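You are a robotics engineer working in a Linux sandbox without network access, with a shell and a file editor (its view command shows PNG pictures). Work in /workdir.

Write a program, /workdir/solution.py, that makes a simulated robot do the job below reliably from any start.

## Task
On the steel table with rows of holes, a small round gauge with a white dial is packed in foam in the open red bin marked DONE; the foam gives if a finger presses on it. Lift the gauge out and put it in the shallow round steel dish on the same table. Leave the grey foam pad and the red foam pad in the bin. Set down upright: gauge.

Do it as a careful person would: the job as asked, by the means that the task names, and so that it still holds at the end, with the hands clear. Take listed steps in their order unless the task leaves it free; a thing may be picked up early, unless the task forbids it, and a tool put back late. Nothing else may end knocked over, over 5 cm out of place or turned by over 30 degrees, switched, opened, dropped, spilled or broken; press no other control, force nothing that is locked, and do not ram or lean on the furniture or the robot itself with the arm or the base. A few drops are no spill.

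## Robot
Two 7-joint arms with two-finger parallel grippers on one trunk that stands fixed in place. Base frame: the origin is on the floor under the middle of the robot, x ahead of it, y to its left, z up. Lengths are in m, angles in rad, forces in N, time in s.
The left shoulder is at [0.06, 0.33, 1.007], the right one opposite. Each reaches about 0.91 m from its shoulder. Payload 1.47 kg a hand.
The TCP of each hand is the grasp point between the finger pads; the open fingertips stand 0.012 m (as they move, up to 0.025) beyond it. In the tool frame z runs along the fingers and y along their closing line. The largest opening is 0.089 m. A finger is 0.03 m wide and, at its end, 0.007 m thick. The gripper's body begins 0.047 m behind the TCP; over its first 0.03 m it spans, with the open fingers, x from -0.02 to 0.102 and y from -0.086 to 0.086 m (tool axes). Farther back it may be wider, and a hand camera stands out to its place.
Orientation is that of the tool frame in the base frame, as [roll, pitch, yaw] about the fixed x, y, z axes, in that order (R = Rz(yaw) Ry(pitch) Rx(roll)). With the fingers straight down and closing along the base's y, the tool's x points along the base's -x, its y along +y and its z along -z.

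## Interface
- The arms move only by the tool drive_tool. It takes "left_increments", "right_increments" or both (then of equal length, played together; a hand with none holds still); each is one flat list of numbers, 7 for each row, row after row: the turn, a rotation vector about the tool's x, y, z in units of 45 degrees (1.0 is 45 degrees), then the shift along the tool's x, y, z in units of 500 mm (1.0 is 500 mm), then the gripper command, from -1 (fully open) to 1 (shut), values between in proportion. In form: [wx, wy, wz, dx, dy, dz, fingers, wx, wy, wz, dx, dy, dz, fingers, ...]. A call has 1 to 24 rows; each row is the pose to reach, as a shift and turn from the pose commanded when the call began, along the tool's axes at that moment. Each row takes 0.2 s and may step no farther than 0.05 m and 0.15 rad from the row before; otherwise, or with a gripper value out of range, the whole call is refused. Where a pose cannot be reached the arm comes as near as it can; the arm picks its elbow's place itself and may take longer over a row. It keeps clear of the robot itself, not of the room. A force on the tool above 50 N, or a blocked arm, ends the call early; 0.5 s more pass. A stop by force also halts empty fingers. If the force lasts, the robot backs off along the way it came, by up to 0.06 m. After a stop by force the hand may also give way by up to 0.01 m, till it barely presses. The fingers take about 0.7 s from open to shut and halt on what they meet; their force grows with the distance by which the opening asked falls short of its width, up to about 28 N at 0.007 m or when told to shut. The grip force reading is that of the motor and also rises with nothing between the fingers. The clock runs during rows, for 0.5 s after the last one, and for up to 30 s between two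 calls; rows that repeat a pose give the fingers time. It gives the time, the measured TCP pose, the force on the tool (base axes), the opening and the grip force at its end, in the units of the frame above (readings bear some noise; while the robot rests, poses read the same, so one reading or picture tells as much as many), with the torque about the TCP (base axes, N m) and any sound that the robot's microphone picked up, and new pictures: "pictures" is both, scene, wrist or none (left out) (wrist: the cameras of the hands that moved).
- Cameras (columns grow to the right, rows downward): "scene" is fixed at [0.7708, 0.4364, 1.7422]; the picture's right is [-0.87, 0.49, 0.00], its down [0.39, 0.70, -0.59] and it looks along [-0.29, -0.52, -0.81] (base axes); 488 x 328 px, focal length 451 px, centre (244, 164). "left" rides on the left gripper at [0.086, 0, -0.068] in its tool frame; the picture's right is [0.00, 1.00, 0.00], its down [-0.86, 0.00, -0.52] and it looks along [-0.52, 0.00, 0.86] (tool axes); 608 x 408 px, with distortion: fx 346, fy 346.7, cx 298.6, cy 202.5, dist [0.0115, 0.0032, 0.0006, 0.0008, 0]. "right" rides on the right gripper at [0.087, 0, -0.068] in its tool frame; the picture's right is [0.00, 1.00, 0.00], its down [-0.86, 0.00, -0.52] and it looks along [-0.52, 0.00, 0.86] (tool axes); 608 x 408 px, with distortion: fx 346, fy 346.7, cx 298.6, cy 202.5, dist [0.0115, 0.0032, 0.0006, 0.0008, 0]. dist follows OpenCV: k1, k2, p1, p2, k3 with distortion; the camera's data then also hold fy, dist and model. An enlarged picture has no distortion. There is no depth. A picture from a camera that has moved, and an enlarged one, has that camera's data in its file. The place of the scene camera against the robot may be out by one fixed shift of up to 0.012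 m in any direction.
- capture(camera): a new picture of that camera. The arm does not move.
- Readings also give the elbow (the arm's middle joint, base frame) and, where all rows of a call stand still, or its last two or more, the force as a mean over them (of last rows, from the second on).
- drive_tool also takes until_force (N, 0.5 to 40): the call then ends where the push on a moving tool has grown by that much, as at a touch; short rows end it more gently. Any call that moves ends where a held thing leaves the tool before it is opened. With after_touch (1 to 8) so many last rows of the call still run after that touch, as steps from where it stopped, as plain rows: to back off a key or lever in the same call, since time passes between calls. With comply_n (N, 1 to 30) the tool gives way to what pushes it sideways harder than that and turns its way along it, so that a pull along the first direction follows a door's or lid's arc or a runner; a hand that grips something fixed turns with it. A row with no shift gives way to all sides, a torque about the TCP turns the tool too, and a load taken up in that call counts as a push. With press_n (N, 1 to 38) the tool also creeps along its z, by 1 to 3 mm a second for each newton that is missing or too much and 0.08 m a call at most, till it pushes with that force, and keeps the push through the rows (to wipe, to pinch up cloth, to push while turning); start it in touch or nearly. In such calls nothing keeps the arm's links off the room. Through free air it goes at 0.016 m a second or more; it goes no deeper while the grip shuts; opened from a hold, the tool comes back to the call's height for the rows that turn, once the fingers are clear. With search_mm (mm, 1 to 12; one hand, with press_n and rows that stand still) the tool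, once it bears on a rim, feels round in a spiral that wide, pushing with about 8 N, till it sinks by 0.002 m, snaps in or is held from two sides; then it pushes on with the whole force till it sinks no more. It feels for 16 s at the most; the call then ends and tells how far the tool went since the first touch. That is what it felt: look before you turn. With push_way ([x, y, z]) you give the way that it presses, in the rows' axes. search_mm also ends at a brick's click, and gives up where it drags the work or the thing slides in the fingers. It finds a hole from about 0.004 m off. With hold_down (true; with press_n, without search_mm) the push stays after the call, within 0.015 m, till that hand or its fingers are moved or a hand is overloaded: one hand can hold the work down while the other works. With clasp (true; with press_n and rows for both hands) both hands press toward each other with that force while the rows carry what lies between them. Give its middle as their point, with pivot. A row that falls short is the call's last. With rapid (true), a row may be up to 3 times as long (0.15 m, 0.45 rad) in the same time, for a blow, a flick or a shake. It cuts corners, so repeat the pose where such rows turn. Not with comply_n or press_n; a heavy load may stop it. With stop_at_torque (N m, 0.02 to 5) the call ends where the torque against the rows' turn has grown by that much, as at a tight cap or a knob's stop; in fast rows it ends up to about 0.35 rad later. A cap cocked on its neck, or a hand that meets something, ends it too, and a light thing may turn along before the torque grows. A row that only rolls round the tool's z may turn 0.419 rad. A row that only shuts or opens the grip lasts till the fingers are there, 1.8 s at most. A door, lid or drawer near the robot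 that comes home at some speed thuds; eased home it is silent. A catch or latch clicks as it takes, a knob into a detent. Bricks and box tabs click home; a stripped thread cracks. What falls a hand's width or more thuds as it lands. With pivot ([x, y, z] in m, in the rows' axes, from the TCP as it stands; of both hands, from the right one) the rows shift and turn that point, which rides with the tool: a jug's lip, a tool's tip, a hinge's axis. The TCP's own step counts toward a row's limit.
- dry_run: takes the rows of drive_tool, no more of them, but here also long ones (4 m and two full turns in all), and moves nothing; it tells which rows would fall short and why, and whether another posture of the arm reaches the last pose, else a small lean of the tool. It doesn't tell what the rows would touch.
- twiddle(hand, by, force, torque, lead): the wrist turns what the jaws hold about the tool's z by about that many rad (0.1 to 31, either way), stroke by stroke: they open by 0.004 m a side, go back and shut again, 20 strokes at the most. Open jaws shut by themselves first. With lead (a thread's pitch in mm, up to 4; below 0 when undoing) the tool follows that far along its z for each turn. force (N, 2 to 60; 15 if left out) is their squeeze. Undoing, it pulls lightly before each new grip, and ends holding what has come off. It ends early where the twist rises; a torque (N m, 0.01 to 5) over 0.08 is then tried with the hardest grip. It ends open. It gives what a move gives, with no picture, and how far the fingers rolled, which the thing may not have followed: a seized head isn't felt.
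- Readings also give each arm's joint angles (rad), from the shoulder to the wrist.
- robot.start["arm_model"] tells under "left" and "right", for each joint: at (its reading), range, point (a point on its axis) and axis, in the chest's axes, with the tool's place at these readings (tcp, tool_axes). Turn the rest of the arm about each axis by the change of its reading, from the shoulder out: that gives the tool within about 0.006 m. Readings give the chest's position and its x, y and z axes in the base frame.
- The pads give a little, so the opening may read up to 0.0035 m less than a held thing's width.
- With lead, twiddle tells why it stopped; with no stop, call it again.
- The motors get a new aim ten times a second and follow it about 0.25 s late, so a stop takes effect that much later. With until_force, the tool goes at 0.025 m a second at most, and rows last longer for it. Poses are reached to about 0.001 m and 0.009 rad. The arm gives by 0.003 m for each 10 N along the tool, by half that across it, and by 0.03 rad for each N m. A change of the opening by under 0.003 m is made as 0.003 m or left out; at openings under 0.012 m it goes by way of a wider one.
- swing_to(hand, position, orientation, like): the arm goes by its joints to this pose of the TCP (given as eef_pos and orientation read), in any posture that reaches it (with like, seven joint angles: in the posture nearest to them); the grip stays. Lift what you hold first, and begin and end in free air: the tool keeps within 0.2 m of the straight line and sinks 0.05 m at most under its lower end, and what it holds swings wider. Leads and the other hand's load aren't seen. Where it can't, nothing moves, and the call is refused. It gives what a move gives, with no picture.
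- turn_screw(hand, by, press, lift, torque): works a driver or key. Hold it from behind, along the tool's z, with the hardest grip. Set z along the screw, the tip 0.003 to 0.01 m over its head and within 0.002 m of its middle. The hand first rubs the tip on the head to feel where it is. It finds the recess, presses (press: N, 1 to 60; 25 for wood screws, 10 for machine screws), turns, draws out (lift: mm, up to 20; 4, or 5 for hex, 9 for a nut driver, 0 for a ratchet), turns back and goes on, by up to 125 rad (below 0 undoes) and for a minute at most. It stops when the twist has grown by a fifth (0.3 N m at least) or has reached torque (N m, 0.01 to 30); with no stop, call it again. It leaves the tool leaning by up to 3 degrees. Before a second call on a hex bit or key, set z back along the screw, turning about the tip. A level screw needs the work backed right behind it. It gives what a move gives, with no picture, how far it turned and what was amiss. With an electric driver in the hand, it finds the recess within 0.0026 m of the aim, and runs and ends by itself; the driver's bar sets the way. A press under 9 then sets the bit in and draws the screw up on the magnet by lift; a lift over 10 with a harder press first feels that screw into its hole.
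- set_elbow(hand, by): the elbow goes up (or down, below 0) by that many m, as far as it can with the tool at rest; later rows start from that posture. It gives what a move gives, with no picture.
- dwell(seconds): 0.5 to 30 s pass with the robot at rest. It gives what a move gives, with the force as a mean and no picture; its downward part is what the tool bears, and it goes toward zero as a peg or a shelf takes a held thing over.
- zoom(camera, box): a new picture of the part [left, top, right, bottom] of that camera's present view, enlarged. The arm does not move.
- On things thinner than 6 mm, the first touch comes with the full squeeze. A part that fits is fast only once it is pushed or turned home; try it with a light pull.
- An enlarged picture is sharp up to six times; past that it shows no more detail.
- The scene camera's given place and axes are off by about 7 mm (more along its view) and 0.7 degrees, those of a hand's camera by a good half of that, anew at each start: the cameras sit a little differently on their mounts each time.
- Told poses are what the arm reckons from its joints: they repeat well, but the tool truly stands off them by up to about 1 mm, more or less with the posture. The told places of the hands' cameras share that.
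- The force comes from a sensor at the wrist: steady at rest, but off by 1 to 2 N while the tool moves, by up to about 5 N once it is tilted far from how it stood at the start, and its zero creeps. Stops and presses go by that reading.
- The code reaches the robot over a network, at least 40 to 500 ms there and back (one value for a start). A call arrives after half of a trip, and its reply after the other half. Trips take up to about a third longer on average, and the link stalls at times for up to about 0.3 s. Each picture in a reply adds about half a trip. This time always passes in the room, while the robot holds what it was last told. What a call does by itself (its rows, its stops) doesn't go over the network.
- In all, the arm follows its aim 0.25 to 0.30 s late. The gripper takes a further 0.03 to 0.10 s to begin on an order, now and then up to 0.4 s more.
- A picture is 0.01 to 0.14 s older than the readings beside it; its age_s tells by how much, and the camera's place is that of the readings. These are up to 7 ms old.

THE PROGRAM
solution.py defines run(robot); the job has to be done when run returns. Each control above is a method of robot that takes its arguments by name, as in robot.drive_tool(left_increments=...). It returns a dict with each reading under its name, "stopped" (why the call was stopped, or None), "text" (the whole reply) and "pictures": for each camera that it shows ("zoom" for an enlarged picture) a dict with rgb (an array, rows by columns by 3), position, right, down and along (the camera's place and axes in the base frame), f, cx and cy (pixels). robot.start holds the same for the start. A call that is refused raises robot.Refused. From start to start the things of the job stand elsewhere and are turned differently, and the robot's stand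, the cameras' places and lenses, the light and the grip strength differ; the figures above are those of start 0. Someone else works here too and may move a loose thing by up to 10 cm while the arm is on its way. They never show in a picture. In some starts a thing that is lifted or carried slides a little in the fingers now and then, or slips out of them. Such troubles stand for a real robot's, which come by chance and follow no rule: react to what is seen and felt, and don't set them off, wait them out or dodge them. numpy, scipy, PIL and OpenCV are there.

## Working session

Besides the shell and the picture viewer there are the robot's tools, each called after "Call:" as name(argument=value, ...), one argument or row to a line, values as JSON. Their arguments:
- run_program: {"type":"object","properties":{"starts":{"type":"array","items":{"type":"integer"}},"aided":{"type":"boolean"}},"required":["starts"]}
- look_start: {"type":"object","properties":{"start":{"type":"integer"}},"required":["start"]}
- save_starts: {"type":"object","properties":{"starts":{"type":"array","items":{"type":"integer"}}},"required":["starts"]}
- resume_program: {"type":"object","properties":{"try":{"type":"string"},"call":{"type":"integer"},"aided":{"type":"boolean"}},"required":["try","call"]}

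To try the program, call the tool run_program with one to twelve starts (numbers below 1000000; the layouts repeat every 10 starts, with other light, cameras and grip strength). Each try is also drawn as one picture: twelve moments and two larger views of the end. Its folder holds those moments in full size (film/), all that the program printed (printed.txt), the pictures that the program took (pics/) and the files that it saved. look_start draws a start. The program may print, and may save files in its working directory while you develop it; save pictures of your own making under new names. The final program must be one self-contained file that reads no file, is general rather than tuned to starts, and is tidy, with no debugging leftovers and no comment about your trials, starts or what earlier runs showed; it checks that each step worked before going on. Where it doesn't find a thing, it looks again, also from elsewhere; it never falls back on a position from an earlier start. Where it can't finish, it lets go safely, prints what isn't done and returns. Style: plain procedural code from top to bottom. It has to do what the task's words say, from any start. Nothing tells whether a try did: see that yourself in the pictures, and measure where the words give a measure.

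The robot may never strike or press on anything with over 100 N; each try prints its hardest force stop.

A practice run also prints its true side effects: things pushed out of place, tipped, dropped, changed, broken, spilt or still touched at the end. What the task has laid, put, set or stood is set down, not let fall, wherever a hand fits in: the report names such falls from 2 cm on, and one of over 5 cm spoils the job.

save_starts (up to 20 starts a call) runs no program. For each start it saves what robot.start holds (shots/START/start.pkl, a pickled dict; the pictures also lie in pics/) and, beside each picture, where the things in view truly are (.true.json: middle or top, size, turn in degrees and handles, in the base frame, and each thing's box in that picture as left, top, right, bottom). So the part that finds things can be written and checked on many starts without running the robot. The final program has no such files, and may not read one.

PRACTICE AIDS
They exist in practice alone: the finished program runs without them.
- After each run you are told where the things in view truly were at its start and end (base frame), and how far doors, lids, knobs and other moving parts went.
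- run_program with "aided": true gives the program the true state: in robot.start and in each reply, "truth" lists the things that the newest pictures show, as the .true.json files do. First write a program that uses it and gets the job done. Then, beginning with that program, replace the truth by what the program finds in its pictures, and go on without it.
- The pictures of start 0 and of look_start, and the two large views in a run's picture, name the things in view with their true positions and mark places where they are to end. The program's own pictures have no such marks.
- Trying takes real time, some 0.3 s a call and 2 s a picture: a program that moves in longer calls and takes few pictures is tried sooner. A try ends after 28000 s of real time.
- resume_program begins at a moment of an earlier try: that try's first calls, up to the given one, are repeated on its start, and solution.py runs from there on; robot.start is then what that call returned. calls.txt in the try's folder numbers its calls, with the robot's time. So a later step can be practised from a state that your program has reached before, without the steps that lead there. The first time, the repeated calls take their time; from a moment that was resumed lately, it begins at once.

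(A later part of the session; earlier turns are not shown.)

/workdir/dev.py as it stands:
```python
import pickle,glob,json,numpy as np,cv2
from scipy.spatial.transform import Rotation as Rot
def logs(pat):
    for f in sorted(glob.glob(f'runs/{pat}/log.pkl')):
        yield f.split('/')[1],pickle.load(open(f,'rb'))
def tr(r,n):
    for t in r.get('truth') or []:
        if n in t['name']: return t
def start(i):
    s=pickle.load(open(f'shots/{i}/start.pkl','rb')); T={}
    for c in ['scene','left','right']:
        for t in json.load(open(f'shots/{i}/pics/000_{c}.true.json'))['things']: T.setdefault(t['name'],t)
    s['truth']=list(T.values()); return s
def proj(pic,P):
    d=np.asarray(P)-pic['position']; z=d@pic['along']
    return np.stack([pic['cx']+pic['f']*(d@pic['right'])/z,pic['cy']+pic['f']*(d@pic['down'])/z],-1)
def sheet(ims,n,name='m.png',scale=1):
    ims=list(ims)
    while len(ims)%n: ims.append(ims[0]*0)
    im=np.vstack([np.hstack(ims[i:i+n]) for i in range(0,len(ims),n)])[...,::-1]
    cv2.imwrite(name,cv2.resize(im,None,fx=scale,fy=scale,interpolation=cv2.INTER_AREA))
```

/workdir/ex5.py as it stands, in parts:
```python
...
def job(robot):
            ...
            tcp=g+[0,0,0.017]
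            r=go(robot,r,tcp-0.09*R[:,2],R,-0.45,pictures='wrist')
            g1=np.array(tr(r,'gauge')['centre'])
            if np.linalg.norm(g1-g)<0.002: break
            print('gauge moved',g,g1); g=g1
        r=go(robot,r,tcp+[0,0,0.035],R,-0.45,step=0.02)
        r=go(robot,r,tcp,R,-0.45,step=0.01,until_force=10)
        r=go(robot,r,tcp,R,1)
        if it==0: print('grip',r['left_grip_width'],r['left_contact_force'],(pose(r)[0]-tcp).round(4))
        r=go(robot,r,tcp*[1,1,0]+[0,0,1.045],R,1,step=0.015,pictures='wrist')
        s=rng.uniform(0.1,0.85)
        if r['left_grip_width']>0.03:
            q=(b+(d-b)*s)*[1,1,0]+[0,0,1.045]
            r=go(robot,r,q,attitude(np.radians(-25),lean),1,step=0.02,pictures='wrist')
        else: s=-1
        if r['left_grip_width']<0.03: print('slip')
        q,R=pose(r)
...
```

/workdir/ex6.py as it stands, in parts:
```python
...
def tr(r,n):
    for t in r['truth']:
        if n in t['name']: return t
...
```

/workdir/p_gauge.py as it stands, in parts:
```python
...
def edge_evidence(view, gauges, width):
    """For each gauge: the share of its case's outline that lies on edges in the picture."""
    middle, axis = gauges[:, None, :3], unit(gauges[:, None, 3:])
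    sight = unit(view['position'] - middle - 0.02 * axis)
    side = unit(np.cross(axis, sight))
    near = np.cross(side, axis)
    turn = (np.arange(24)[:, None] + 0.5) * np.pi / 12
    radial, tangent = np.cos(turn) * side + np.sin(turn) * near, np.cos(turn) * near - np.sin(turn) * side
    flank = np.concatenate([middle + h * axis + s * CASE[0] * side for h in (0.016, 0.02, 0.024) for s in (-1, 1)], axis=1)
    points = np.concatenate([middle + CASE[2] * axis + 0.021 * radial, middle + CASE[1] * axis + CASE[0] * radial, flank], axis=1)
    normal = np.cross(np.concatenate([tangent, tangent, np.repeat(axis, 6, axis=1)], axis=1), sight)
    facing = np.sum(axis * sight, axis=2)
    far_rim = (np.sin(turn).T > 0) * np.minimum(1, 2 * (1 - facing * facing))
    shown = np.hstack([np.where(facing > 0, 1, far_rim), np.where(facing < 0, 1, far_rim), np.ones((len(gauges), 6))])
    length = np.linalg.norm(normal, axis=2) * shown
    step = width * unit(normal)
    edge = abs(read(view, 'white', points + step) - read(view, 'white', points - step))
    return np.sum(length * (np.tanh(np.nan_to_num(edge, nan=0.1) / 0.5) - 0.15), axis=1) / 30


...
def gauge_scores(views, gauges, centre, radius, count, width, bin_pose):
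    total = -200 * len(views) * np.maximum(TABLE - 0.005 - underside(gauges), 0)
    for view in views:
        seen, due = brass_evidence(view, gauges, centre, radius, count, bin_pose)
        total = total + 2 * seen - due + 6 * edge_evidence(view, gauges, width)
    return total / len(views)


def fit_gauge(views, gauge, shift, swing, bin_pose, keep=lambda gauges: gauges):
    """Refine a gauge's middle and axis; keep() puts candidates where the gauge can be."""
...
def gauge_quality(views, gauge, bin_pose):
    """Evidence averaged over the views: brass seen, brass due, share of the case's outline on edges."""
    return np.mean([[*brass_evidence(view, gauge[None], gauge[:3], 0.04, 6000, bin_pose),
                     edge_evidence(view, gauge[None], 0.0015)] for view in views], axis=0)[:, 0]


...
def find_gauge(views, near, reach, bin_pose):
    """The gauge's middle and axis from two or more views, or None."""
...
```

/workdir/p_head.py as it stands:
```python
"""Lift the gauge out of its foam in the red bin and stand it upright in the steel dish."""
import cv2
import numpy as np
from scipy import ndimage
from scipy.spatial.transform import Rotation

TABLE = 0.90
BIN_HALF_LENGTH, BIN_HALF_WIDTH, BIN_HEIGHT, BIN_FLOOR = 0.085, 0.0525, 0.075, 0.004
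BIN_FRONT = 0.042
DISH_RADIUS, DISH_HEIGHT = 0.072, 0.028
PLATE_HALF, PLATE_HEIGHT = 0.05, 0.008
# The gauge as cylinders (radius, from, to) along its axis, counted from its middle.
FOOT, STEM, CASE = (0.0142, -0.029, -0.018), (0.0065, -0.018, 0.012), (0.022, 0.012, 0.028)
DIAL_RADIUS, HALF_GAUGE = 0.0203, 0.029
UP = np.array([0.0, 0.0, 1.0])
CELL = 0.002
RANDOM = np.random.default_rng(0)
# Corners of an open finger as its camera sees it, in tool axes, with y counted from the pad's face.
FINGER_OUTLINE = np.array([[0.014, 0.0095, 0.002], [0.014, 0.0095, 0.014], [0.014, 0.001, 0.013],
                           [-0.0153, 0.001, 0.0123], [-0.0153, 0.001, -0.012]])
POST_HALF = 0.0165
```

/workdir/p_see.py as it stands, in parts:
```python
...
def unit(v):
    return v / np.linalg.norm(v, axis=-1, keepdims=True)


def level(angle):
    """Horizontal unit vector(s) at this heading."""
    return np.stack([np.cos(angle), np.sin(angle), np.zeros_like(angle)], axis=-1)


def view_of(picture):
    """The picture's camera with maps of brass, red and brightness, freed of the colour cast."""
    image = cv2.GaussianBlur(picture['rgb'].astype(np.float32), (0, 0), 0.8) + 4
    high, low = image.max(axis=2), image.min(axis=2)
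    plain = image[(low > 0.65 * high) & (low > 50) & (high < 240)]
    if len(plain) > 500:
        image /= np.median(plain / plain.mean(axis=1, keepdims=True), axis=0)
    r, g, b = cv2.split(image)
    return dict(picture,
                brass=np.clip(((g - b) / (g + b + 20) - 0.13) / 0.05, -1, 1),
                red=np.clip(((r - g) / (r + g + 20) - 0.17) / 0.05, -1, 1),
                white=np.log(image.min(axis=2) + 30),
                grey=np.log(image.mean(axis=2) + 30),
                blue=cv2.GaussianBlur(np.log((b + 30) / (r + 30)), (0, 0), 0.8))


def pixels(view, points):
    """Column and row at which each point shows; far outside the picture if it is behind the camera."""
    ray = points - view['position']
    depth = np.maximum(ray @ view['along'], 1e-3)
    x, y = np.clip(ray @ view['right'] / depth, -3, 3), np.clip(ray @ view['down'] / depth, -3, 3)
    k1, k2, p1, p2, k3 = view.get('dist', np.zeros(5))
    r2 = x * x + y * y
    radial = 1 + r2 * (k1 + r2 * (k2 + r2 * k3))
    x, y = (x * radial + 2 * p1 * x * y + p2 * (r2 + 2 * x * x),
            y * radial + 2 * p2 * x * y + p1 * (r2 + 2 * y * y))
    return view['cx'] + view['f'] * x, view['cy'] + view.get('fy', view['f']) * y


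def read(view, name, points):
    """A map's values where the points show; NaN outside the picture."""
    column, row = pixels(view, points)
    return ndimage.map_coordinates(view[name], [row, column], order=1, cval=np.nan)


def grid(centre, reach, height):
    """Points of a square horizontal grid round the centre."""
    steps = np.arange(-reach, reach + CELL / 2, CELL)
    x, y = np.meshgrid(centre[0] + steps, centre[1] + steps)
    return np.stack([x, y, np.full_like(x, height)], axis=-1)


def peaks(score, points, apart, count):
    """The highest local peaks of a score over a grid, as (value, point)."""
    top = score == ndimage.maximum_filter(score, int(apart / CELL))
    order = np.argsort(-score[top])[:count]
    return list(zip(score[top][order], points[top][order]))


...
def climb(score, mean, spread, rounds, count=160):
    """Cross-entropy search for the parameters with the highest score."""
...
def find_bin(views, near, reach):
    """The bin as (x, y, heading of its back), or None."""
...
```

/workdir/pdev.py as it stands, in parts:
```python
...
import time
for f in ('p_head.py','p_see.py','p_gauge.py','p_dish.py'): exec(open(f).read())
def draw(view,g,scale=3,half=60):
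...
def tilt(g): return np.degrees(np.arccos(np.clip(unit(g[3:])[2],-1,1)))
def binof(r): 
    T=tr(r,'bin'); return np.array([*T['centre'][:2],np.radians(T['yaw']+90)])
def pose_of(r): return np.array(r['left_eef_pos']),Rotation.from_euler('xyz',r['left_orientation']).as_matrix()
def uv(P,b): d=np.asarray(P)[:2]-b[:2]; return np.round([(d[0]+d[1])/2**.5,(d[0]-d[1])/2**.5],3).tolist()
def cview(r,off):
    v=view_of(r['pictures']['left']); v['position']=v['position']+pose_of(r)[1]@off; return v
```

```bash
cd /workdir; cut -c1-900 runs/010_start10/printed.txt; cat > t.py <<'E'
from dev import *
ims=[]
for n,L in logs('010_*'):
    print(n,[(np.round(r['left_joint angles'],2).tolist()[4:],r["left joints allow a turn about the tool's z of"] if "left joints allow a turn about the tool's z of" in r else None,r['stopped']) for r in L[1:]])
    ims.append(L[1]['pictures']['left']['rgb'])
ims+=[r['pictures']['left']['rgb'] for r in L[2:4]]
sheet(ims,4,scale=0.66)
E
python t.py
```

```text
{'stopped': None, 'text': 'left hand would fall short: row 4 (row 4: the arm is stretched; short by 0.188 m and 0.0 rad; no clear posture reaches the last pose from here)', 'left hand would fall short': 'row 4 (row 4: the arm is stretched; short by 0.188 m and 0.0 rad; no clear posture reaches the last pose from here)', 'truth': [{'name': 'screw-in compression gauge', 'centre': [0.53, 0.106, 0.933], 'size': [0.044, 0.044, 0.058], 'yaw': -45.0, 'tilt': 0, 'foot_top_z': [0.904, 0.962]}, {'name': 'magnetic parts dish', 'centre': [0.744, 0.04, 0.914], 'size': [0.144, 0.144, 0.028], 'yaw': -113.0, 'tilt': 0, 'foot_top_z': [0.9, 0.928]}, {'name': 'foam applicator', 'centre': [0.567, 0.143, 0.922], 'corners': [[0.612, 0.134, 0.929], [0.558, 0.188, 0.917], [0.522, 0.152, 0.929], [0.576, 0.098, 0.929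]], 'top_z': 0.939}, {'name': 'scouring pad', 'centre': [0.494, 0.07, 0.915], 'corners': [[0.539, 
{'stopped': None, 'text': 'every row is in reach', 'every row is in reach': '', 'truth': [{'name': 'screw-in compression gauge', 'centre': [0.53, 0.106, 0.933], 'size': [0.044, 0.044, 0.058], 'yaw': -45.0, 'tilt': 0, 'foot_top_z': [0.904, 0.962]}, {'name': 'magnetic parts dish', 'centre': [0.744, 0.04, 0.914], 'size': [0.144, 0.144, 0.028], 'yaw': -113.0, 'tilt': 0, 'foot_top_z': [0.9, 0.928]}, {'name': 'foam applicator', 'centre': [0.567, 0.143, 0.922], 'corners': [[0.612, 0.134, 0.929], [0.558, 0.188, 0.917], [0.522, 0.152, 0.929], [0.576, 0.098, 0.929]], 'top_z': 0.939}, {'name': 'scouring pad', 'centre': [0.494, 0.07, 0.915], 'corners': [[0.539, 0.061, 0.917], [0.485, 0.115, 0.917], [0.448, 0.078, 0.914], [0.502, 0.024, 0.917]], 'top_z': 0.926}, {'name': 'finished parts bin', 'centre': [0.53, 0.106, 0.937], 'size': [0.105, 0.17, 0.075], 'yaw': -45.0, 'tilt': 0, 'foot_top_z': [0.9, 0.
010_start10 [([0.06, 1.43, -3.05], [0.0, -6.283], None), ([0.24, 1.39, -2.41], [0.698, -6.109], None), ([-0.11, 1.34, -3.05], [0.524, -6.109], None)]
010_start11 [([-0.28, 1.45, -2.79], [0.873, -6.109], None), ([-0.17, 1.35, -2.05], [1.047, -5.236], None), ([-0.22, 1.35, -2.9], [0.175, -6.283], None)]
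010_start12 [([-0.21, 1.42, -2.87], [0.175, -5.934], None), ([-0.14, 1.35, -2.06], [1.047, -5.061], None), ([-0.18, 1.33, -2.92], [0.873, -6.109], None)]
010_start13 [([-0.05, 1.42, -2.98], [0.0, -5.934], None), ([-0.03, 1.36, -2.12], [0.873, -5.061], None), ([-0.0, 1.33, -3.04], [0.0, -6.109], None)]
010_start14 [([-0.27, 1.44, -2.81], [0.698, -5.934], None), ([-0.13, 1.35, -2.07], [1.745, -5.061], None), ([-0.16, 1.32, -2.93], [0.873, -6.109], None)]
010_start15 [([-0.27, 1.52, -2.74], [1.222, -6.283], None), ([-0.13, 1.35, -2.09], [1.047, -5.236], None), ([-0.18, 1.34, -2.94], [0.175, -6.283], None)]
010_start16 [([-0.04, 1.42, -2.98], [0.0, -5.934], None), ([-0.02, 1.35, -2.13], [0.873, -5.061], None), ([-0.0, 1.33, -3.04], [0.0, -6.109], None)]
010_start17 [([-0.2, 1.42, -2.87], [0.175, -5.934], None), ([-0.1, 1.35, -2.2], [0.873, -5.236], None), ([-0.13, 1.33, -3.07], [0.0, -6.109], None)]
010_start18 [([-0.3, 1.46, -2.77], [0.349, -6.109], None), ([-0.14, 1.35, -2.19], [0.873, -5.411], None), ([-0.18, 1.34, -3.06], [0.0, -6.283], None)]
010_start19 [([-0.32, 1.46, -2.76], [0.349, -6.109], None), ([-0.1, 1.35, -2.09], [1.745, -5.061], None), ([-0.12, 1.32, -2.96], [0.873, -6.109], None)]
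```

View /workdir/m.png

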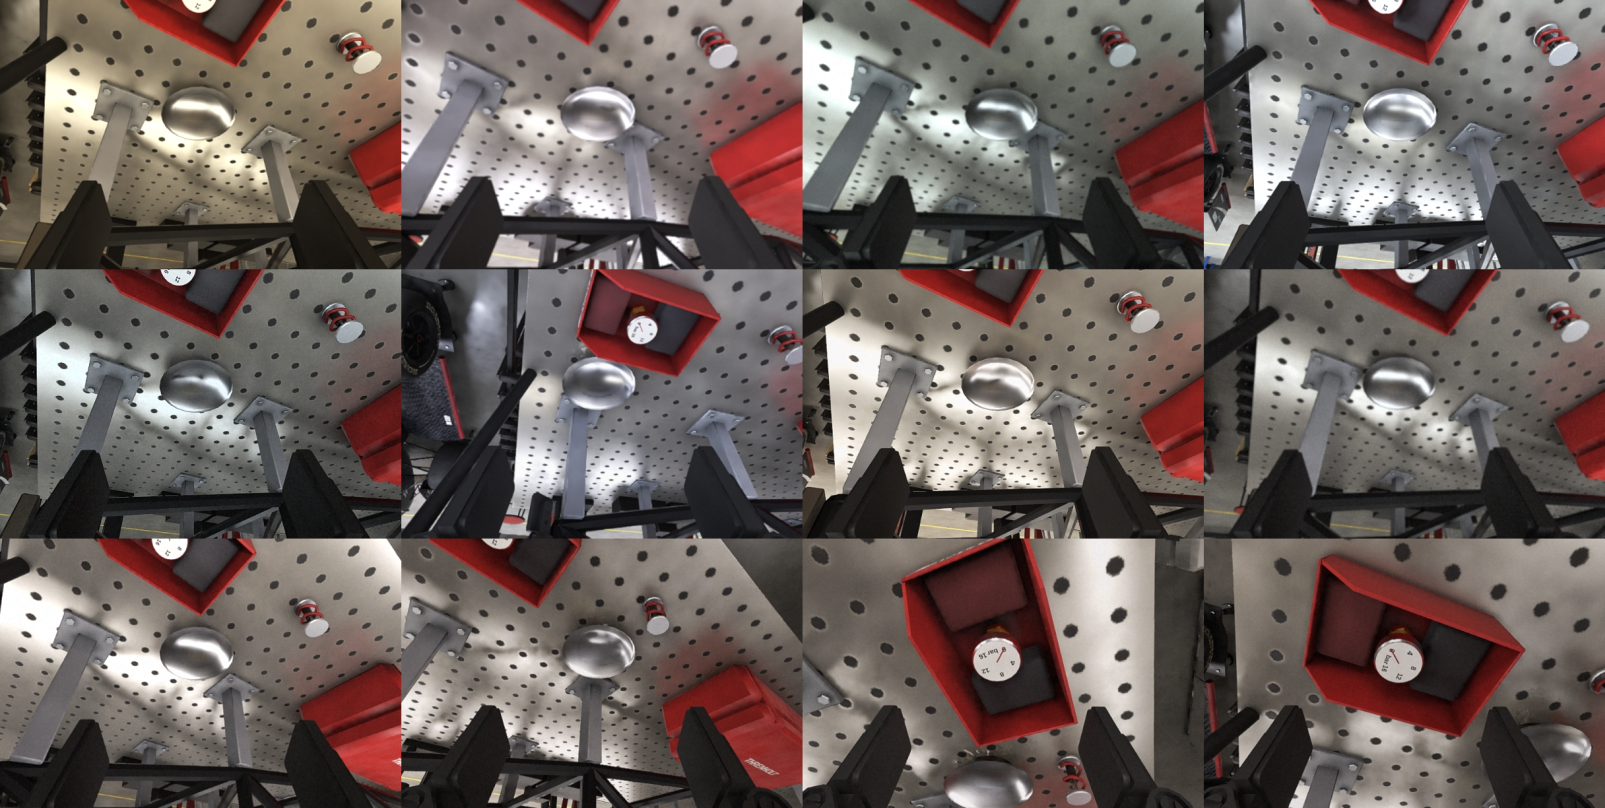

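```bash
cd /workdir; cat > p_dish.py <<'E'


# ---------------------------------------------------------------- the dish and the frame's posts

def edge_fields(view, points):
    """Direction of the picture's edges over a grid, as cosine and sine of the doubled angle, near 0 where it is plain."""
    along, across = 0.0, 0.0
    red = read(view, 'red', points) > 0
    for name, faint in (('grey', 0.04), ('blue', 0.012)):
        dy, dx = np.nan_to_num(np.gradient(np.where(red, np.nan, read(view, name, points)) / faint))
        along, across = along + dx * dx - dy * dy, across + 2 * dx * dy
    strength = np.hypot(along, across) + 1
    return np.float32(along / strength), np.float32(across / strength)


def outline_votes(fields, outline, normals):
    """For each grid point: how well a flat outline centred there lies along the edges (up to 1)."""
    size = 2 * int(abs(outline).max() / CELL) + 7
    cells = tuple(np.rint(outline[:, 1::-1].T / CELL).astype(int) + size // 2)
    angle = 2 * np.arctan2(normals[:, 1], normals[:, 0])
    votes = 0.0
    for field, weights in zip(fields, (np.cos(angle), np.sin(angle))):
        kernel = np.zeros((size, size), np.float32)
        np.add.at(kernel, cells, weights / len(outline))
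        votes = votes + cv2.filter2D(field, -1, cv2.GaussianBlur(kernel, (0, 0), 0.7), borderType=cv2.BORDER_CONSTANT)
    return votes


def find_dish(views, near, reach):
    """The middle of the dish's top and how well its rim shows there (up to 1), over the two best views."""
    points = grid(near, reach + DISH_RADIUS, TABLE + DISH_HEIGHT - 0.002)
    normals = level(np.arange(240) * np.pi / 120)
    votes = [ndimage.maximum_filter(outline_votes(edge_fields(view, points), DISH_RADIUS * normals, normals), view['slack'])
             for view in views]
    score = np.sort(votes, axis=0)[-2:].mean(axis=0)
    score[np.linalg.norm((points - near)[..., :2], axis=2) > reach] = 0
    value, point = peaks(cv2.GaussianBlur(score, (0, 0), 0.6), points, 0.05, 1)[0]
    return np.array([*point[:2], TABLE + DISH_HEIGHT]), value


def find_posts(views, near, heading):
    """Feet of the posts that carry the frame: square plates that lie along the table's rows."""
    points = grid(near, 0.42, TABLE + PLATE_HEIGHT)
    fields = [edge_fields(view, points) for view in views]
    sides = []
    for normal in level(heading + np.arange(4) * np.pi / 2):
        outline = PLATE_HALF * (normal + np.outer(np.linspace(-1, 1, 50), np.cross(UP, normal)))
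        votes = [ndimage.maximum_filter(outline_votes(field, outline, normal[None].repeat(50, 0)), view['slack'] + 1)
                 for field, view in zip(fields, views)]
        sides.append(np.sort(votes, axis=0)[-2:].mean(axis=0))
    return [(round(float(value), 2), point) for value, point in peaks(np.sort(sides, axis=0)[:3].mean(axis=0), points, 0.25, 4)]


def red_things(views, near):
    """Points on the table where something red stands in at least three views."""
    points = grid(near, 0.42, TABLE + 0.035)
    count = sum(ndimage.maximum_filter(read(view, 'red', points) > 0, 8 + view['slack']).astype(int) for view in views)
    return points[::8, ::8][count[::8, ::8] >= 3]


# ---------------------------------------------------------------- the hand in its own camera

def camera_offset(now):
    """Where the hand's camera truly sits against its told place, in tool axes, judged by the open fingers' outline."""
    view, (tcp, axes) = view_of(now['pictures']['left']), pose_of(now)
    points, normals = [], []
    for side in (-1, 1):
        corners = tcp + (FINGER_OUTLINE + [0, now['left_grip_width'] / 2, 0]) * [1, side, 1] @ axes.T
        for first, second in zip(corners, corners[1:]):
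            for share in np.linspace(0.15, 0.85, 6):
                points.append(first + share * (second - first))
                normals.append(side * unit(np.cross(points[-1] - view['position'], second - first)))

    def contrast(offsets, width):
        shifted, step = np.array(points) - (offsets @ axes.T)[:, None], width * np.array(normals)
        return np.tanh(np.nan_to_num(read(view, 'grey', shifted + step) - read(view, 'grey', shifted - step)) / 0.6).mean(axis=1)

    offset = climb(lambda offsets, _: contrast(offsets, 0.002), np.zeros(3), [0.004] * 3, 8)
    offset = climb(lambda offsets, _: contrast(offsets, 0.0006), offset, [0.0008] * 3, 8)
    return offset, contrast(offset[None], 0.0006)[0]


def without_hand(view, now, held=None):
    """The view with the fingers, and the gauge if one is held, blanked out."""
    tcp, axes = pose_of(now)
    half, tip = now['left_grip_width'] / 2, finger_reach(now['left_grip_width']) + 0.003
    shapes = [[(x, side * (half + y), z) for x in (-0.017, 0.017) for y, z in ((0, tip), (0.012, tip), (0, -0.05), (0.035, -0.05))]
              for side in (-1, 1)]
    if held is not None:
        shapes.append(gauge_shell(held, 0.003))
    blank = np.zeros(view['grey'].shape, np.uint8)
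    for shape in shapes:
        corners = np.column_stack(pixels(view, tcp + np.array(shape) @ axes.T))
        cv2.fillConvexPoly(blank, cv2.convexHull(np.int32(corners)), 1)
    return dict(view, **{name: np.where(blank, np.nan, view[name]) for name in ('brass', 'red', 'white', 'grey', 'blue')})


def finger_reach(opening):
    """How far the fingertips stand beyond the TCP."""
    return 0.025 - 1.5 * opening * opening


def gauge_shell(gauge, margin=0.0):
    """Points round the rims of a gauge's foot and case."""
    axis = gauge[3:]
    side = unit(np.cross(axis, np.eye(3)[np.argmin(abs(axis))]))
    turn = np.arange(12)[:, None] * np.pi / 6
    ring = np.cos(turn) * side + np.sin(turn) * np.cross(axis, side)
    return np.vstack([gauge[:3] + h * axis + (r + margin) * ring for r, low, high in (FOOT, CASE) for h in (low - margin, high + margin)])
E
sed -i '/^POST_HALF/d' p_head.py
python - <<'E'
s=open('p_see.py').read()
s=s.replace('''def view_of(picture):
    """The picture's camera with maps of brass, red and brightness, freed of the colour cast."""''','''def view_of(picture, slack=1):
    """The picture's camera with colour maps freed of the cast; slack is how many grid cells its aim may be out."""''')
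s=s.replace("return dict(picture,\n","return dict(picture, slack=slack,\n")
open('p_see.py','w').write(s)
E
cat > t.py <<'E'
exec(open('pdev.py').read())
for n,L in logs('010_*'):
    off,q=camera_offset(L[0]); T=np.array(tr(L[0],'dish')['centre']); B=binof(L[0])
    V=[view_of(L[0]['pictures']['scene'],13),view_of(L[0]['pictures']['right'],7)]+[without_hand(cview(r,off),r) for r in L[:4]]
    t0=time.time()
    b=find_bin(V[:3],np.array([0.55,0.1,0]),0.4)
    d0,v0=find_dish(V[:3],b,0.45)
    d1,v1=find_dish(V[2:4],d0,0.15)
    print(n,round(q,2),'bin',((b-B)*[1e3,1e3,57]).round(1),'dish',((d0-T)[:2]*1e3).round(),round(v0,2),((d1-T)[:2]*1e3).round(),round(v1,2))
    print('   posts',[(a,uv(p,B)) for a,p in find_posts(V[:4],d1,b[2])])
    R=red_things(V[:4],d1); U=np.array([uv(p,B) for p in R]); o=(abs(U[:,0])>0.115)|(abs(U[:,1])>0.085)
    print('   red',len(R),[tuple(x) for x in U[o&(U[:,0]<0.4)].round(2).tolist()][::3],round(time.time()-t0,1))
    b2=find_bin(V[4:],b,0.15)
    g=find_gauge(V[4:],b2,0.15,b2)
    print('   gauge',((g[:3]-tr(L[0],'gauge')['centre'])*1e3).round(1),round(tilt(g)),[gauge_quality([v],g,b2).round(2) for v in V[4:]],'bin',((b2-B)*[1e3,1e3,57]).round(1))
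E
python t.py
```

```text
010_start10 0.58 bin [ 3.9 -3.2  0.1] dish [ 4. -3.] 0.61 [-4.  1.] 0.52
   posts [(0.62, [-0.031, 0.268]), (0.48, [0.053, 0.015]), (0.48, [0.054, 0.014]), (0.4, [0.303, 0.211])]
   red 122 [(0.12, 0.04), (0.21, -0.03), (0.24, -0.02), (0.26, -0.05)] 1.2
   gauge [ 1.   0.3 -1.6] 4 [array([0.98, 1.19, 0.73]), array([1.08, 1.31, 0.77])] bin [-0.7  0.3  0.2]
010_start11 0.77 bin [1.1 1.  0.2] dish [ 0. -0.] 0.78 [-2. -0.] 0.7
   posts [(0.69, [-0.032, 0.266]), (0.49, [-0.038, 0.017]), (0.45, [0.31, 0.215]), (0.29, [0.211, 0.569])]
   red 79 [] 1.2
   gauge [ 1.1 -0.5  0.2] 5 [array([0.8 , 0.97, 0.72]), array([0.86, 1.1 , 0.77])] bin [-0.1 -0.   0.1]
010_start12 0.63 bin [ 4.7 -4.5  0.4] dish [ 2. -1.] 0.62 [2. 1.] 0.62
   posts [(0.52, [-0.028, 0.267]), (0.51, [0.311, 0.219]), (0.43, [0.045, 0.015]), (0.19, [0.021, 0.511])]
   red 134 [(0.04, 0.09), (0.12, 0.03), (0.23, -0.02), (0.24, -0.03), (0.25, -0.04), (0.28, -0.04)] 1.0
   gauge [ 1.2  0.4 -1.8] 5 [array([1.06, 1.24, 0.72]), array([1.08, 1.38, 0.75])] bin [-1.3  0.6 -0.4]
010_start13 0.77 bin [-0.2 -2.  -0.2] dish [9. 0.] 0.76 [-1.  0.] 0.61
   posts [(0.62, [-0.033, 0.264]), (0.53, [0.304, 0.216]), (0.4, [-0.048, -0.0]), (0.32, [-0.263, 0.184])]
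   red 127 [(-0.04, 0.09), (0.03, 0.09), (0.24, -0.03), (0.25, -0.04), (0.35, -0.03)] 1.0
   gauge [ 1.4 -0.3 -1.5] 5 [array([0.8 , 1.01, 0.72]), array([1.  , 1.32, 0.77])] bin [-0.9 -0.1 -0.6]
010_start14 0.82 bin [ 2.7 -4.9 -0.3] dish [ 4. -1.] 0.59 [ 4. -1.] 0.67
   posts [(0.61, [-0.031, 0.273]), (0.55, [0.308, 0.219]), (0.45, [-0.057, 0.004])]
   red 130 [(0.21, -0.03), (0.23, -0.03), (0.25, -0.03)] 1.1
   gauge [ 1.7 -0.2 -0.4] 5 [array([0.88, 1.13, 0.72]), array([1.07, 1.41, 0.77])] bin [ 0.1 -0.1 -0.1]
010_start15 0.79 bin [-0.4 -3.4 -0.5] dish [  2. -10.] 0.76 [-4.  4.] 0.42
   posts [(0.52, [-0.032, 0.272]), (0.52, [0.304, 0.21]), (0.42, [0.04, 0.008]), (0.33, [-0.246, 0.426])]
   red 115 [] 1.0
   gauge [ 1.7  0.1 -3.1] 5 [array([0.85, 1.  , 0.73]), array([1.12, 1.37, 0.78])] bin [-1.1  0.1  0.4]
010_start16 0.78 bin [-0.1 -4.8  1. ] dish [-0. -1.] 0.52 [-2. -1.] 0.67
   posts [(0.61, [-0.032, 0.269]), (0.57, [0.306, 0.214]), (0.4, [0.049, 0.005])]
   red 165 [] 1.0
   gauge [ 1.1 -1.  -2.4] 4 [array([0.94, 1.16, 0.73]), array([1.13, 1.39, 0.78])] bin [-1.4 -0.3  0.7]
010_start17 0.6 bin [ 1.7 -3.  -0. ] dish [ 6. -3.] 0.63 [-2. -1.] 0.48
   posts [(0.56, [-0.033, 0.268]), (0.56, [-0.035, 0.269]), (0.51, [0.057, 0.016]), (0.5, [0.3, 0.211])]
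   red 126 [(0.12, 0.06), (0.12, -0.01), (0.23, -0.03), (0.24, -0.04)] 0.8
   gauge [ 0.8 -1.3 -1. ] 5 [array([0.95, 1.18, 0.72]), array([1.02, 1.26, 0.76])] bin [-1.6 -1.2  0.6]
010_start18 0.87 bin [2.  0.6 0.6] dish [ 1. -2.] 0.64 [-1. -2.] 0.61
   posts [(0.59, [-0.034, 0.265]), (0.59, [-0.032, 0.267]), (0.55, [0.306, 0.217]), (0.44, [0.051, -0.003])]
   red 130 [(0.2, -0.04), (0.22, -0.04), (0.25, -0.04)] 0.9
   gauge [ 1.  -0.9 -0.5] 5 [array([0.88, 1.08, 0.73]), array([1.03, 1.35, 0.78])] bin [-0.5 -1.1 -0.3]
010_start19 0.53 bin [1.6 1.8 1.3] dish [4. 4.] 0.53 [-0.  4.] 0.75
   posts [(0.5, [-0.026, 0.263]), (0.4, [0.309, 0.216]), (0.33, [0.05, 0.017]), (0.31, [0.431, 0.058])]
   red 156 [(-0.05, 0.09), (0.22, -0.05), (0.23, -0.06), (0.26, -0.03)] 1.2
   gauge [ 1.4  0.9 -2.3] 6 [array([0.68, 0.77, 0.73]), array([0.77, 1.02, 0.76])] bin [-1.   0.9 -0.4]
```

```bash
cd /workdir; cat > t.py <<'E'
exec(open('pdev.py').read())
ims=[]
def match(v,g,b=None):
    s,d,e=gauge_quality([v],g,b); return 2*s-d+6*e
for n,L in logs('00[68]_*'):
    off,q=camera_offset(L[1]); out=[]
    for i in (5,6,7):
        if i>=len(L) or not L[i].get('pictures') or L[i]['left_grip_width']<0.03: continue
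        r=L[i]; v=cview(r,off); p,R=pose_of(r); T=tr(r,'gauge')
        def keep(G):
            G=G.copy(); G[:,:3]-=np.outer((G[:,:3]-p)@R[:,1],R[:,1]); G[:,3:]-=np.outer(G[:,3:]@R[:,1],R[:,1]); return G
        t0=time.time()
        c=[fit_gauge([v],np.r_[p-UP*(0.022+dz),UP],0.005,0.1,None,keep) for dz in(0,0.014,0.028)]
        g=max(c,key=lambda g:match(v,g))
        f=unit(R[:,2]*[1,1,0])
        e=(g[:3]-T['centre'])*1e3
        out.append(f"hang {(p[2]-T['centre'][2])*1e3:.0f} err f{e@f:.1f} z{e[2]:.1f} tilt {np.degrees(g[3:]@f):.1f}/{T['tilt']} m {match(v,g):.1f}")
        if i==6: ims.append(draw(v,g))
    print(n,*out,sep=' | ')
    if len(L)>10:
        r=L[10]; v=without_hand(cview(r,off),r); T=np.array(tr(r,'gauge')['centre'])
        g=fit_gauge([v],np.r_[T+[.003,.002,0],UP],0.004,0.1,None)
        print('     final',((g[:3]-T)*1e3).round(1),round(tilt(g)),gauge_quality([v],g,None).round(2),round(match(v,g),1), 'dish',[(((d-tr(L[i],'dish')['centre'])[:2]*1e3).round().tolist(),round(float(s),2)) for i in (6,7,10) for d,s in [find_dish([without_hand(cview(L[i],off),L[i],None if i==10 else np.r_[(np.array(tr(L[i],'gauge')['centre'])-pose_of(L[i])[0])@pose_of(L[i])[1],UP@pose_of(L[i])[1]])],T,0.13)]])
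        ims.append(draw(v,g))
sheet(ims,8)
E
python t.py
```

```text
006_start0 | hang 23 err f16.2 z-11.2 tilt 11.0/0 m 10.6 | hang 23 err f17.7 z-11.7 tilt 10.1/0 m 10.5 | hang 23 err f16.4 z-10.9 tilt 11.1/0 m 10.3
     final [ 3.  -0.6 -3.5] 0 [4.62 5.27 0.37] 6.2 dish [([-1.0, 2.0], 0.51), ([-1.0, 2.0], 0.36), ([-1.0, 2.0], 0.38)]
006_start1 | hang 52 err f4.6 z-2.0 tilt 1.6/2 m 8.4 | hang 51 err f3.4 z-2.2 tilt 5.5/6 m 8.1 | hang 51 err f2.1 z-1.2 tilt 8.3/9 m 8.2
     final [ 4.4 -1.9 -4.9] 1 [3.5  4.08 0.49] 5.9 dish [([1.0, -1.0], 0.5), ([1.0, -1.0], 0.45), ([-1.0, -1.0], 0.57)]
006_start2 | hang 107 err f17.8 z79.4 tilt -45.2/0 m 1.7
006_start3 | hang 24 err f14.1 z-10.1 tilt 9.4/0 m 10.2 | hang 24 err f15.8 z-10.8 tilt 9.7/0 m 10.8 | hang 23 err f15.8 z-11.2 tilt 9.6/0 m 10.6
     final [ 4.5 -3.5 -5.2] 3 [4.34 4.97 0.38] 6.1 dish [([-1.0, 1.0], 0.53), ([-1.0, 1.0], 0.46), ([-1.0, 1.0], 0.5)]
006_start4 | hang 132 err f-9.5 z67.6 tilt -51.0/0 m 1.6
006_start5 | hang 116 err f-5.4 z49.1 tilt -45.5/0 m 1.6
006_start6 | hang 23 err f10.5 z-7.4 tilt 7.3/1 m 10.5 | hang 23 err f14.2 z-9.4 tilt 9.7/1 m 10.6 | hang 23 err f9.4 z-5.7 tilt 8.6/1 m 10.5
     final [ 1.8 -0.7 -2.5] 1 [4.52 5.28 0.52] 6.8 dish [([0.0, 2.0], 0.48), ([0.0, 2.0], 0.31), ([0.0, 2.0], 0.34)]
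006_start7 | hang 30 err f2.5 z-1.3 tilt -0.0/0 m 8.4 | hang 30 err f1.9 z-0.9 tilt 0.1/0 m 8.1 | hang 30 err f2.4 z-1.0 tilt -0.4/1 m 8.0
     final [ 10.1  -4.  -12.7] 1 [4.71 5.09 0.35] 6.4 dish [([3.0, 2.0], 0.49), ([-1.0, 2.0], 0.32), ([-1.0, 2.0], 0.37)]
006_start8 | hang 43 err f3.1 z-2.4 tilt 0.1/1 m 8.3 | hang 43 err f2.4 z-1.3 tilt -0.6/1 m 7.2 | hang 44 err f2.8 z-1.0 tilt 0.7/1 m 8.0
     final [ 1.7  0.  -1.2] 2 [3.95 4.59 0.37] 5.6 dish [([2.0, 0.0], 0.53), ([12.0, -2.0], 0.43), ([0.0, 2.0], 0.42)]
006_start9 | hang 23 err f18.0 z-12.2 tilt 11.2/1 m 10.4 | hang 121 err f52.5 z91.4 tilt -49.7/9 m 1.4
008_start0 | hang 23 err f16.7 z-10.9 tilt 11.3/1 m 10.6 | hang 24 err f17.1 z-11.0 tilt 10.1/0 m 10.6 | hang 23 err f17.7 z-11.7 tilt 10.5/1 m 10.5
     final [ 3.5 -0.8 -3.9] 1 [4.5  5.03 0.4 ] 6.4 dish [([0.0, 2.0], 0.52), ([0.0, 2.0], 0.36), ([0.0, 2.0], 0.38)]
008_start1 | hang 23 err f15.0 z-9.8 tilt 10.0/1 m 10.9 | hang 23 err f15.0 z-10.1 tilt 9.0/1 m 11.0 | hang 22 err f15.8 z-11.0 tilt 9.6/0 m 11.2
     final [ 5.8 -2.6 -6.6] 1 [4.91 5.52 0.35] 6.4 dish [([0.0, 0.0], 0.55), ([0.0, 0.0], 0.42), ([0.0, 0.0], 0.49)]
008_start5 | hang 24 err f14.7 z-9.6 tilt 8.6/0 m 10.3 | hang 23 err f16.4 z-10.9 tilt 9.5/0 m 10.4 | hang 24 err f16.1 z-10.3 tilt 10.0/0 m 10.2
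     final [ 2.  -1.8 -3.4] 3 [4.34 4.87 0.49] 6.7 dish [([0.0, 1.0], 0.42), ([-2.0, 1.0], 0.42), ([-2.0, 1.0], 0.42)]
008_start8 | hang 23 err f15.5 z-11.3 tilt 11.1/1 m 10.7 | hang 23 err f16.0 z-11.0 tilt 10.2/1 m 10.1 | hang 22 err f16.7 z-11.5 tilt 10.6/1 m 10.3
     final [ 3.  -0.3 -3.7] 1 [4.58 5.14 0.44] 6.7 dish [([0.0, 1.0], 0.56), ([12.0, -1.0], 0.46), ([-2.0, 3.0], 0.44)]
008_start9 | hang 23 err f15.3 z-11.2 tilt 10.9/0 m 10.5 | hang 23 err f18.3 z-11.8 tilt 10.2/0 m 10.2 | hang 27 err f12.2 z-8.6 tilt 9.5/0 m 9.2
     final [ 0.8 -1.2 -2.1] 0 [4.21 5.22 0.56] 6.6 dish [([-2.0, 0.0], 0.59), ([0.0, -2.0], 0.43), ([-2.0, 0.0], 0.45)]
```

View /workdir/m.png

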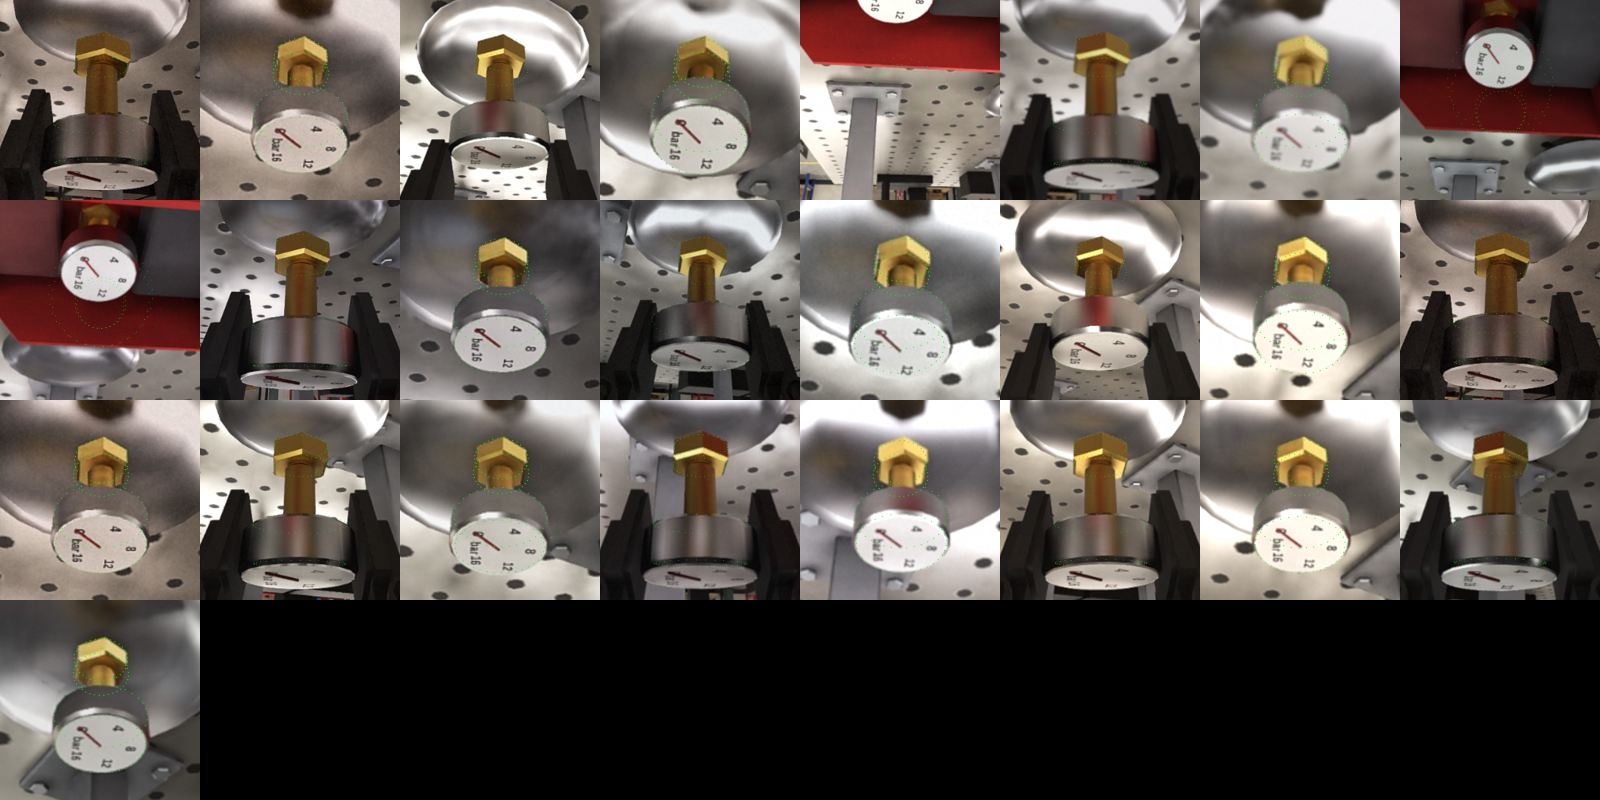

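```bash
cd /workdir; cat > t.py <<'E'
exec(open('pdev.py').read())
ims=[]
for n in ('006_start0','006_start6','008_start8'):
    L=next(logs(n))[1]; off,q=camera_offset(L[1]); r=L[6]; v=cview(r,off); p,R=pose_of(r); T=np.array(tr(r,'gauge')['centre'])
    T=T-R[:,1]*((T-p)@R[:,1]); print(n,(T-p).round(4),tr(r,'gauge')['tilt'])
    S=4; im=cv2.resize(np.uint8(255*(v['rgb']/255)**.7),None,fx=S,fy=S,interpolation=cv2.INTER_CUBIC)
    t=np.linspace(0,6.283,60)[:,None]
    for rr,h in((FOOT[0],FOOT[1]),(FOOT[0],FOOT[2]),(STEM[0],0),(CASE[0],CASE[1]),(0.021,0.028)):
        for c,w in zip(*pixels(v,T+h*UP+rr*(np.cos(t)*[1,0,0]+np.sin(t)*[0,1,0]))):
            cv2.circle(im,(int((c+.5)*S),int((w+.5)*S)),2,(0,255,0),-1)
    br=cv2.resize(np.uint8(v['brass']>0),None,fx=S,fy=S,interpolation=cv2.INTER_NEAREST)
    cv2.drawContours(im,cv2.findContours(br,cv2.RETR_LIST,cv2.CHAIN_APPROX_NONE)[0],-1,(0,0,255),1)
    ims.append(im[150*S:385*S,215*S:385*S])
sheet(ims,3,scale=0.8)
E
python t.py
```

```text
006_start0 [ 0.0003 -0.0001 -0.0225] 0
006_start6 [ 0.0005 -0.0001 -0.0232] 1
008_start8 [ 0.0007 -0.0002 -0.023 ] 1
```

View /workdir/m.png

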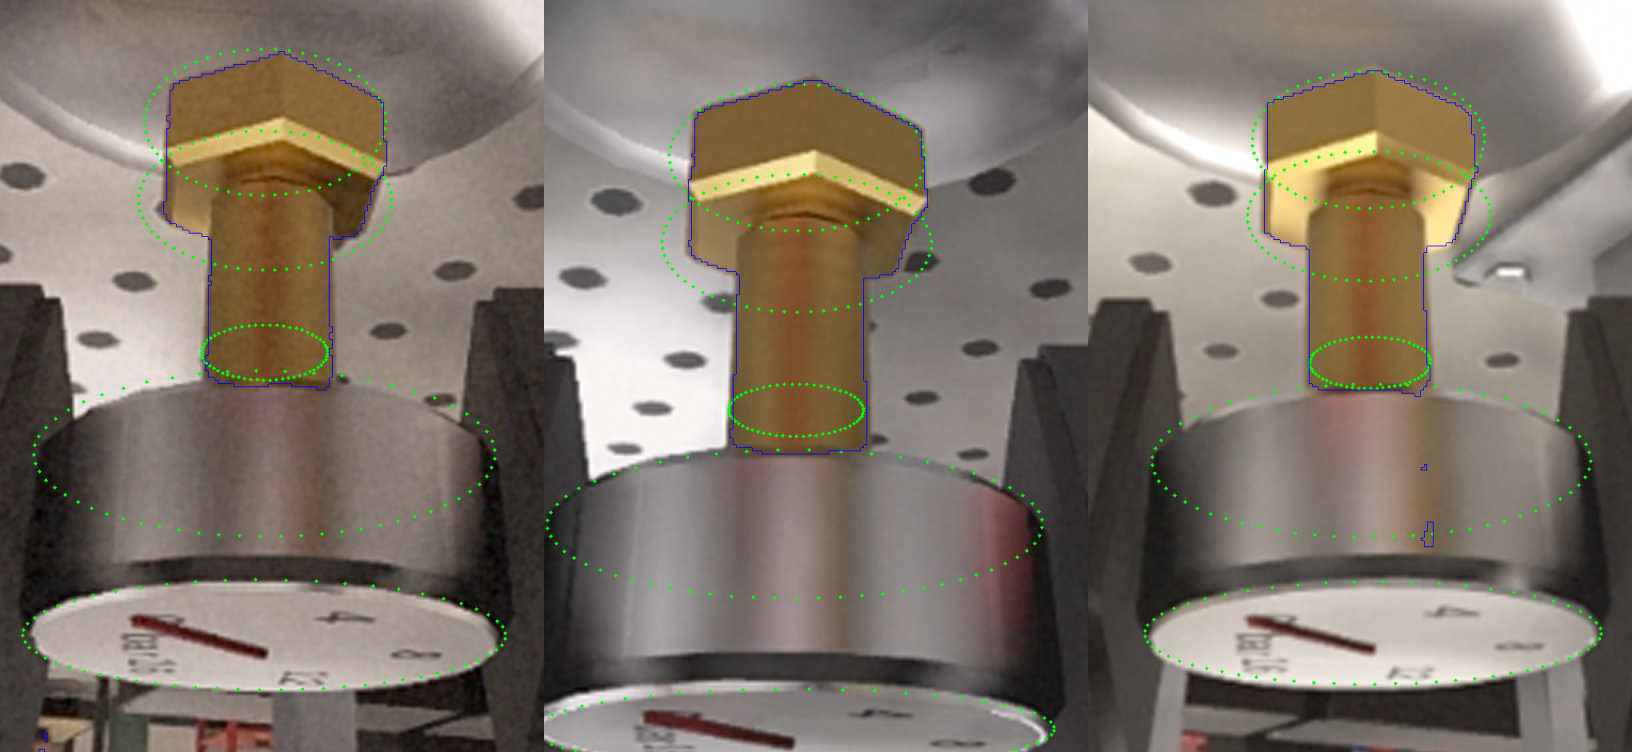

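```bash
cd /workdir; sed -i 's/FOOT, STEM, CASE = .*/FOOT, STEM, CASE = (0.0129, -0.029, -0.019), (0.0065, -0.019, 0.012), (0.022, 0.012, 0.028)/' p_head.py; sed -i 's/0.021 \* radial/0.0206 * radial/' p_gauge.py
cat > t2.py <<'E'
exec(open('pdev.py').read())
def match(v,g,b=None):
    s,d,e=gauge_quality([v],g,b); return 2*s-d+6*e
for n,L in logs('00[68]_*'):
    off,q=camera_offset(L[1]); out=[]
    for i in (5,6,7):
        if i>=len(L) or not L[i].get('pictures') or L[i]['left_grip_width']<0.03 or L[i]['stopped'] and 'left the' in L[i]['stopped']: continue
        r=L[i]; v=cview(r,off); p,R=pose_of(r); T=tr(r,'gauge')
        def keep(G):
            G=G.copy(); G[:,:3]-=np.outer((G[:,:3]-p)@R[:,1],R[:,1]); G[:,3:]-=np.outer(G[:,3:]@R[:,1],R[:,1]); return G
        c=np.array([fit_gauge([v],np.r_[p-UP*(0.022+dz),UP],0.005,0.1,None,keep) for dz in(0,0.014,0.028)])
        g=c[np.argmax(gauge_scores([v],c,p-UP*0.03,0.06,12000,0.001,None))]
        f=unit(R[:,2]*[1,1,0])
        e=(g[:3]-T['centre'])*1e3
        out.append(f"{(p[2]-T['centre'][2])*1e3:.0f} f{e@f:.1f} z{e[2]:.1f} t {np.degrees(g[3:]@f):.1f}/{T['tilt']} m {match(v,g):.1f}")
    if len(L)>10:
        r=L[10]; v=without_hand(cview(r,off),r); T=np.array(tr(r,'gauge')['centre'])
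        g=fit_gauge([v],np.r_[T+[.003,.002,0],UP],0.004,0.1,None)
        out.append(f"final {((g[:3]-T)*1e3).round(1)} {tilt(g):.0f} {match(v,g):.1f}")
    print(n,*out,sep=' | ')
E
python t2.py
```

```text
006_start0 | 23 f-0.0 z-0.0 t 1.5/0 m 8.3 | 23 f-0.6 z0.7 t 0.2/0 m 8.6 | 23 f-0.8 z1.2 t 0.0/0 m 8.5 | final [ 0.8  0.4 -1.7] 1 6.3
006_start1 | 52 f1.3 z-0.3 t 1.7/2 m 8.4 | 51 f1.5 z-1.2 t 6.7/6 m 8.4 | 51 f0.3 z-0.3 t 8.8/9 m 8.5 | final [ 2.2 -1.2 -2.8] 1 6.1
006_start2 | 107 f-8.9 z25.8 t -43.8/0 m 2.1
006_start3 | 24 f-0.4 z0.0 t -0.3/0 m 8.3 | 24 f13.8 z-10.3 t 10.1/0 m 10.2 | 23 f0.2 z-0.7 t 0.2/0 m 9.0 | final [ 0.1 -1.4 -1.5] 1 5.9
006_start4 | 132 f7.8 z93.0 t -40.7/0 m 1.3
006_start5 | 116 f-10.3 z24.0 t -41.1/0 m 2.7
006_start6 | 23 f6.8 z-5.5 t 9.7/1 m 10.1 | 23 f9.2 z-6.7 t 6.6/1 m 9.8 | 23 f-0.8 z0.6 t 0.6/1 m 9.1 | final [-0.7  0.3 -0.3] 2 7.2
006_start7 | 30 f1.7 z-1.5 t 1.6/0 m 8.5 | 30 f0.0 z-0.3 t 0.7/0 m 8.2 | 30 f-1.9 z1.0 t -0.8/1 m 7.7 | final [ 5.2 -1.6 -7.4] 1 6.2
006_start8 | 43 f1.6 z-1.7 t 0.5/1 m 8.4 | 43 f1.0 z-0.7 t 0.1/1 m 7.5 | 44 f-0.9 z0.9 t 0.5/1 m 7.8 | final [ 4.6 -0.4 -6.7] 2 6.1
006_start9 | 23 f-0.9 z0.4 t 0.3/1 m 8.4 | 121 f22.5 z101.8 t -41.4/9 m 1.6
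008_start0 | 23 f0.7 z0.4 t 2.0/1 m 8.4 | 24 f-0.9 z1.3 t 0.4/0 m 8.6 | 23 f-0.5 z1.0 t 0.5/1 m 8.5 | final [ 1.   0.3 -1.7] 1 6.4
008_start1 | 23 f13.6 z-9.5 t 10.3/1 m 10.4 | 23 f-1.0 z0.5 t -0.3/1 m 8.8 | 22 f-0.1 z-0.1 t 0.3/0 m 9.1 | final [ 0.2 -1.1 -0.9] 1 6.4
008_start5 | 24 f-1.4 z1.4 t -0.6/0 m 8.4 | 23 f-1.3 z0.5 t -0.3/0 m 8.2 | 24 f-1.4 z1.1 t -0.2/0 m 8.2 | final [-0.5  0.5 -0.7] 1 6.5
008_start8 | 23 f-1.4 z0.5 t 0.7/1 m 8.6 | 23 f-1.3 z0.7 t 0.1/1 m 8.8 | 22 f-1.0 z0.7 t -0.1/1 m 8.6 | final [-0.9  0.8 -0.6] 1 6.6
008_start9 | 23 f-1.7 z0.6 t 0.6/0 m 8.6 | 23 f-0.7 z1.3 t -0.5/0 m 8.6 | 27 f-3.0 z1.8 t -0.3/0 m 7.6 | final [-1.4 -0.6 -0.3] 2 6.9
```

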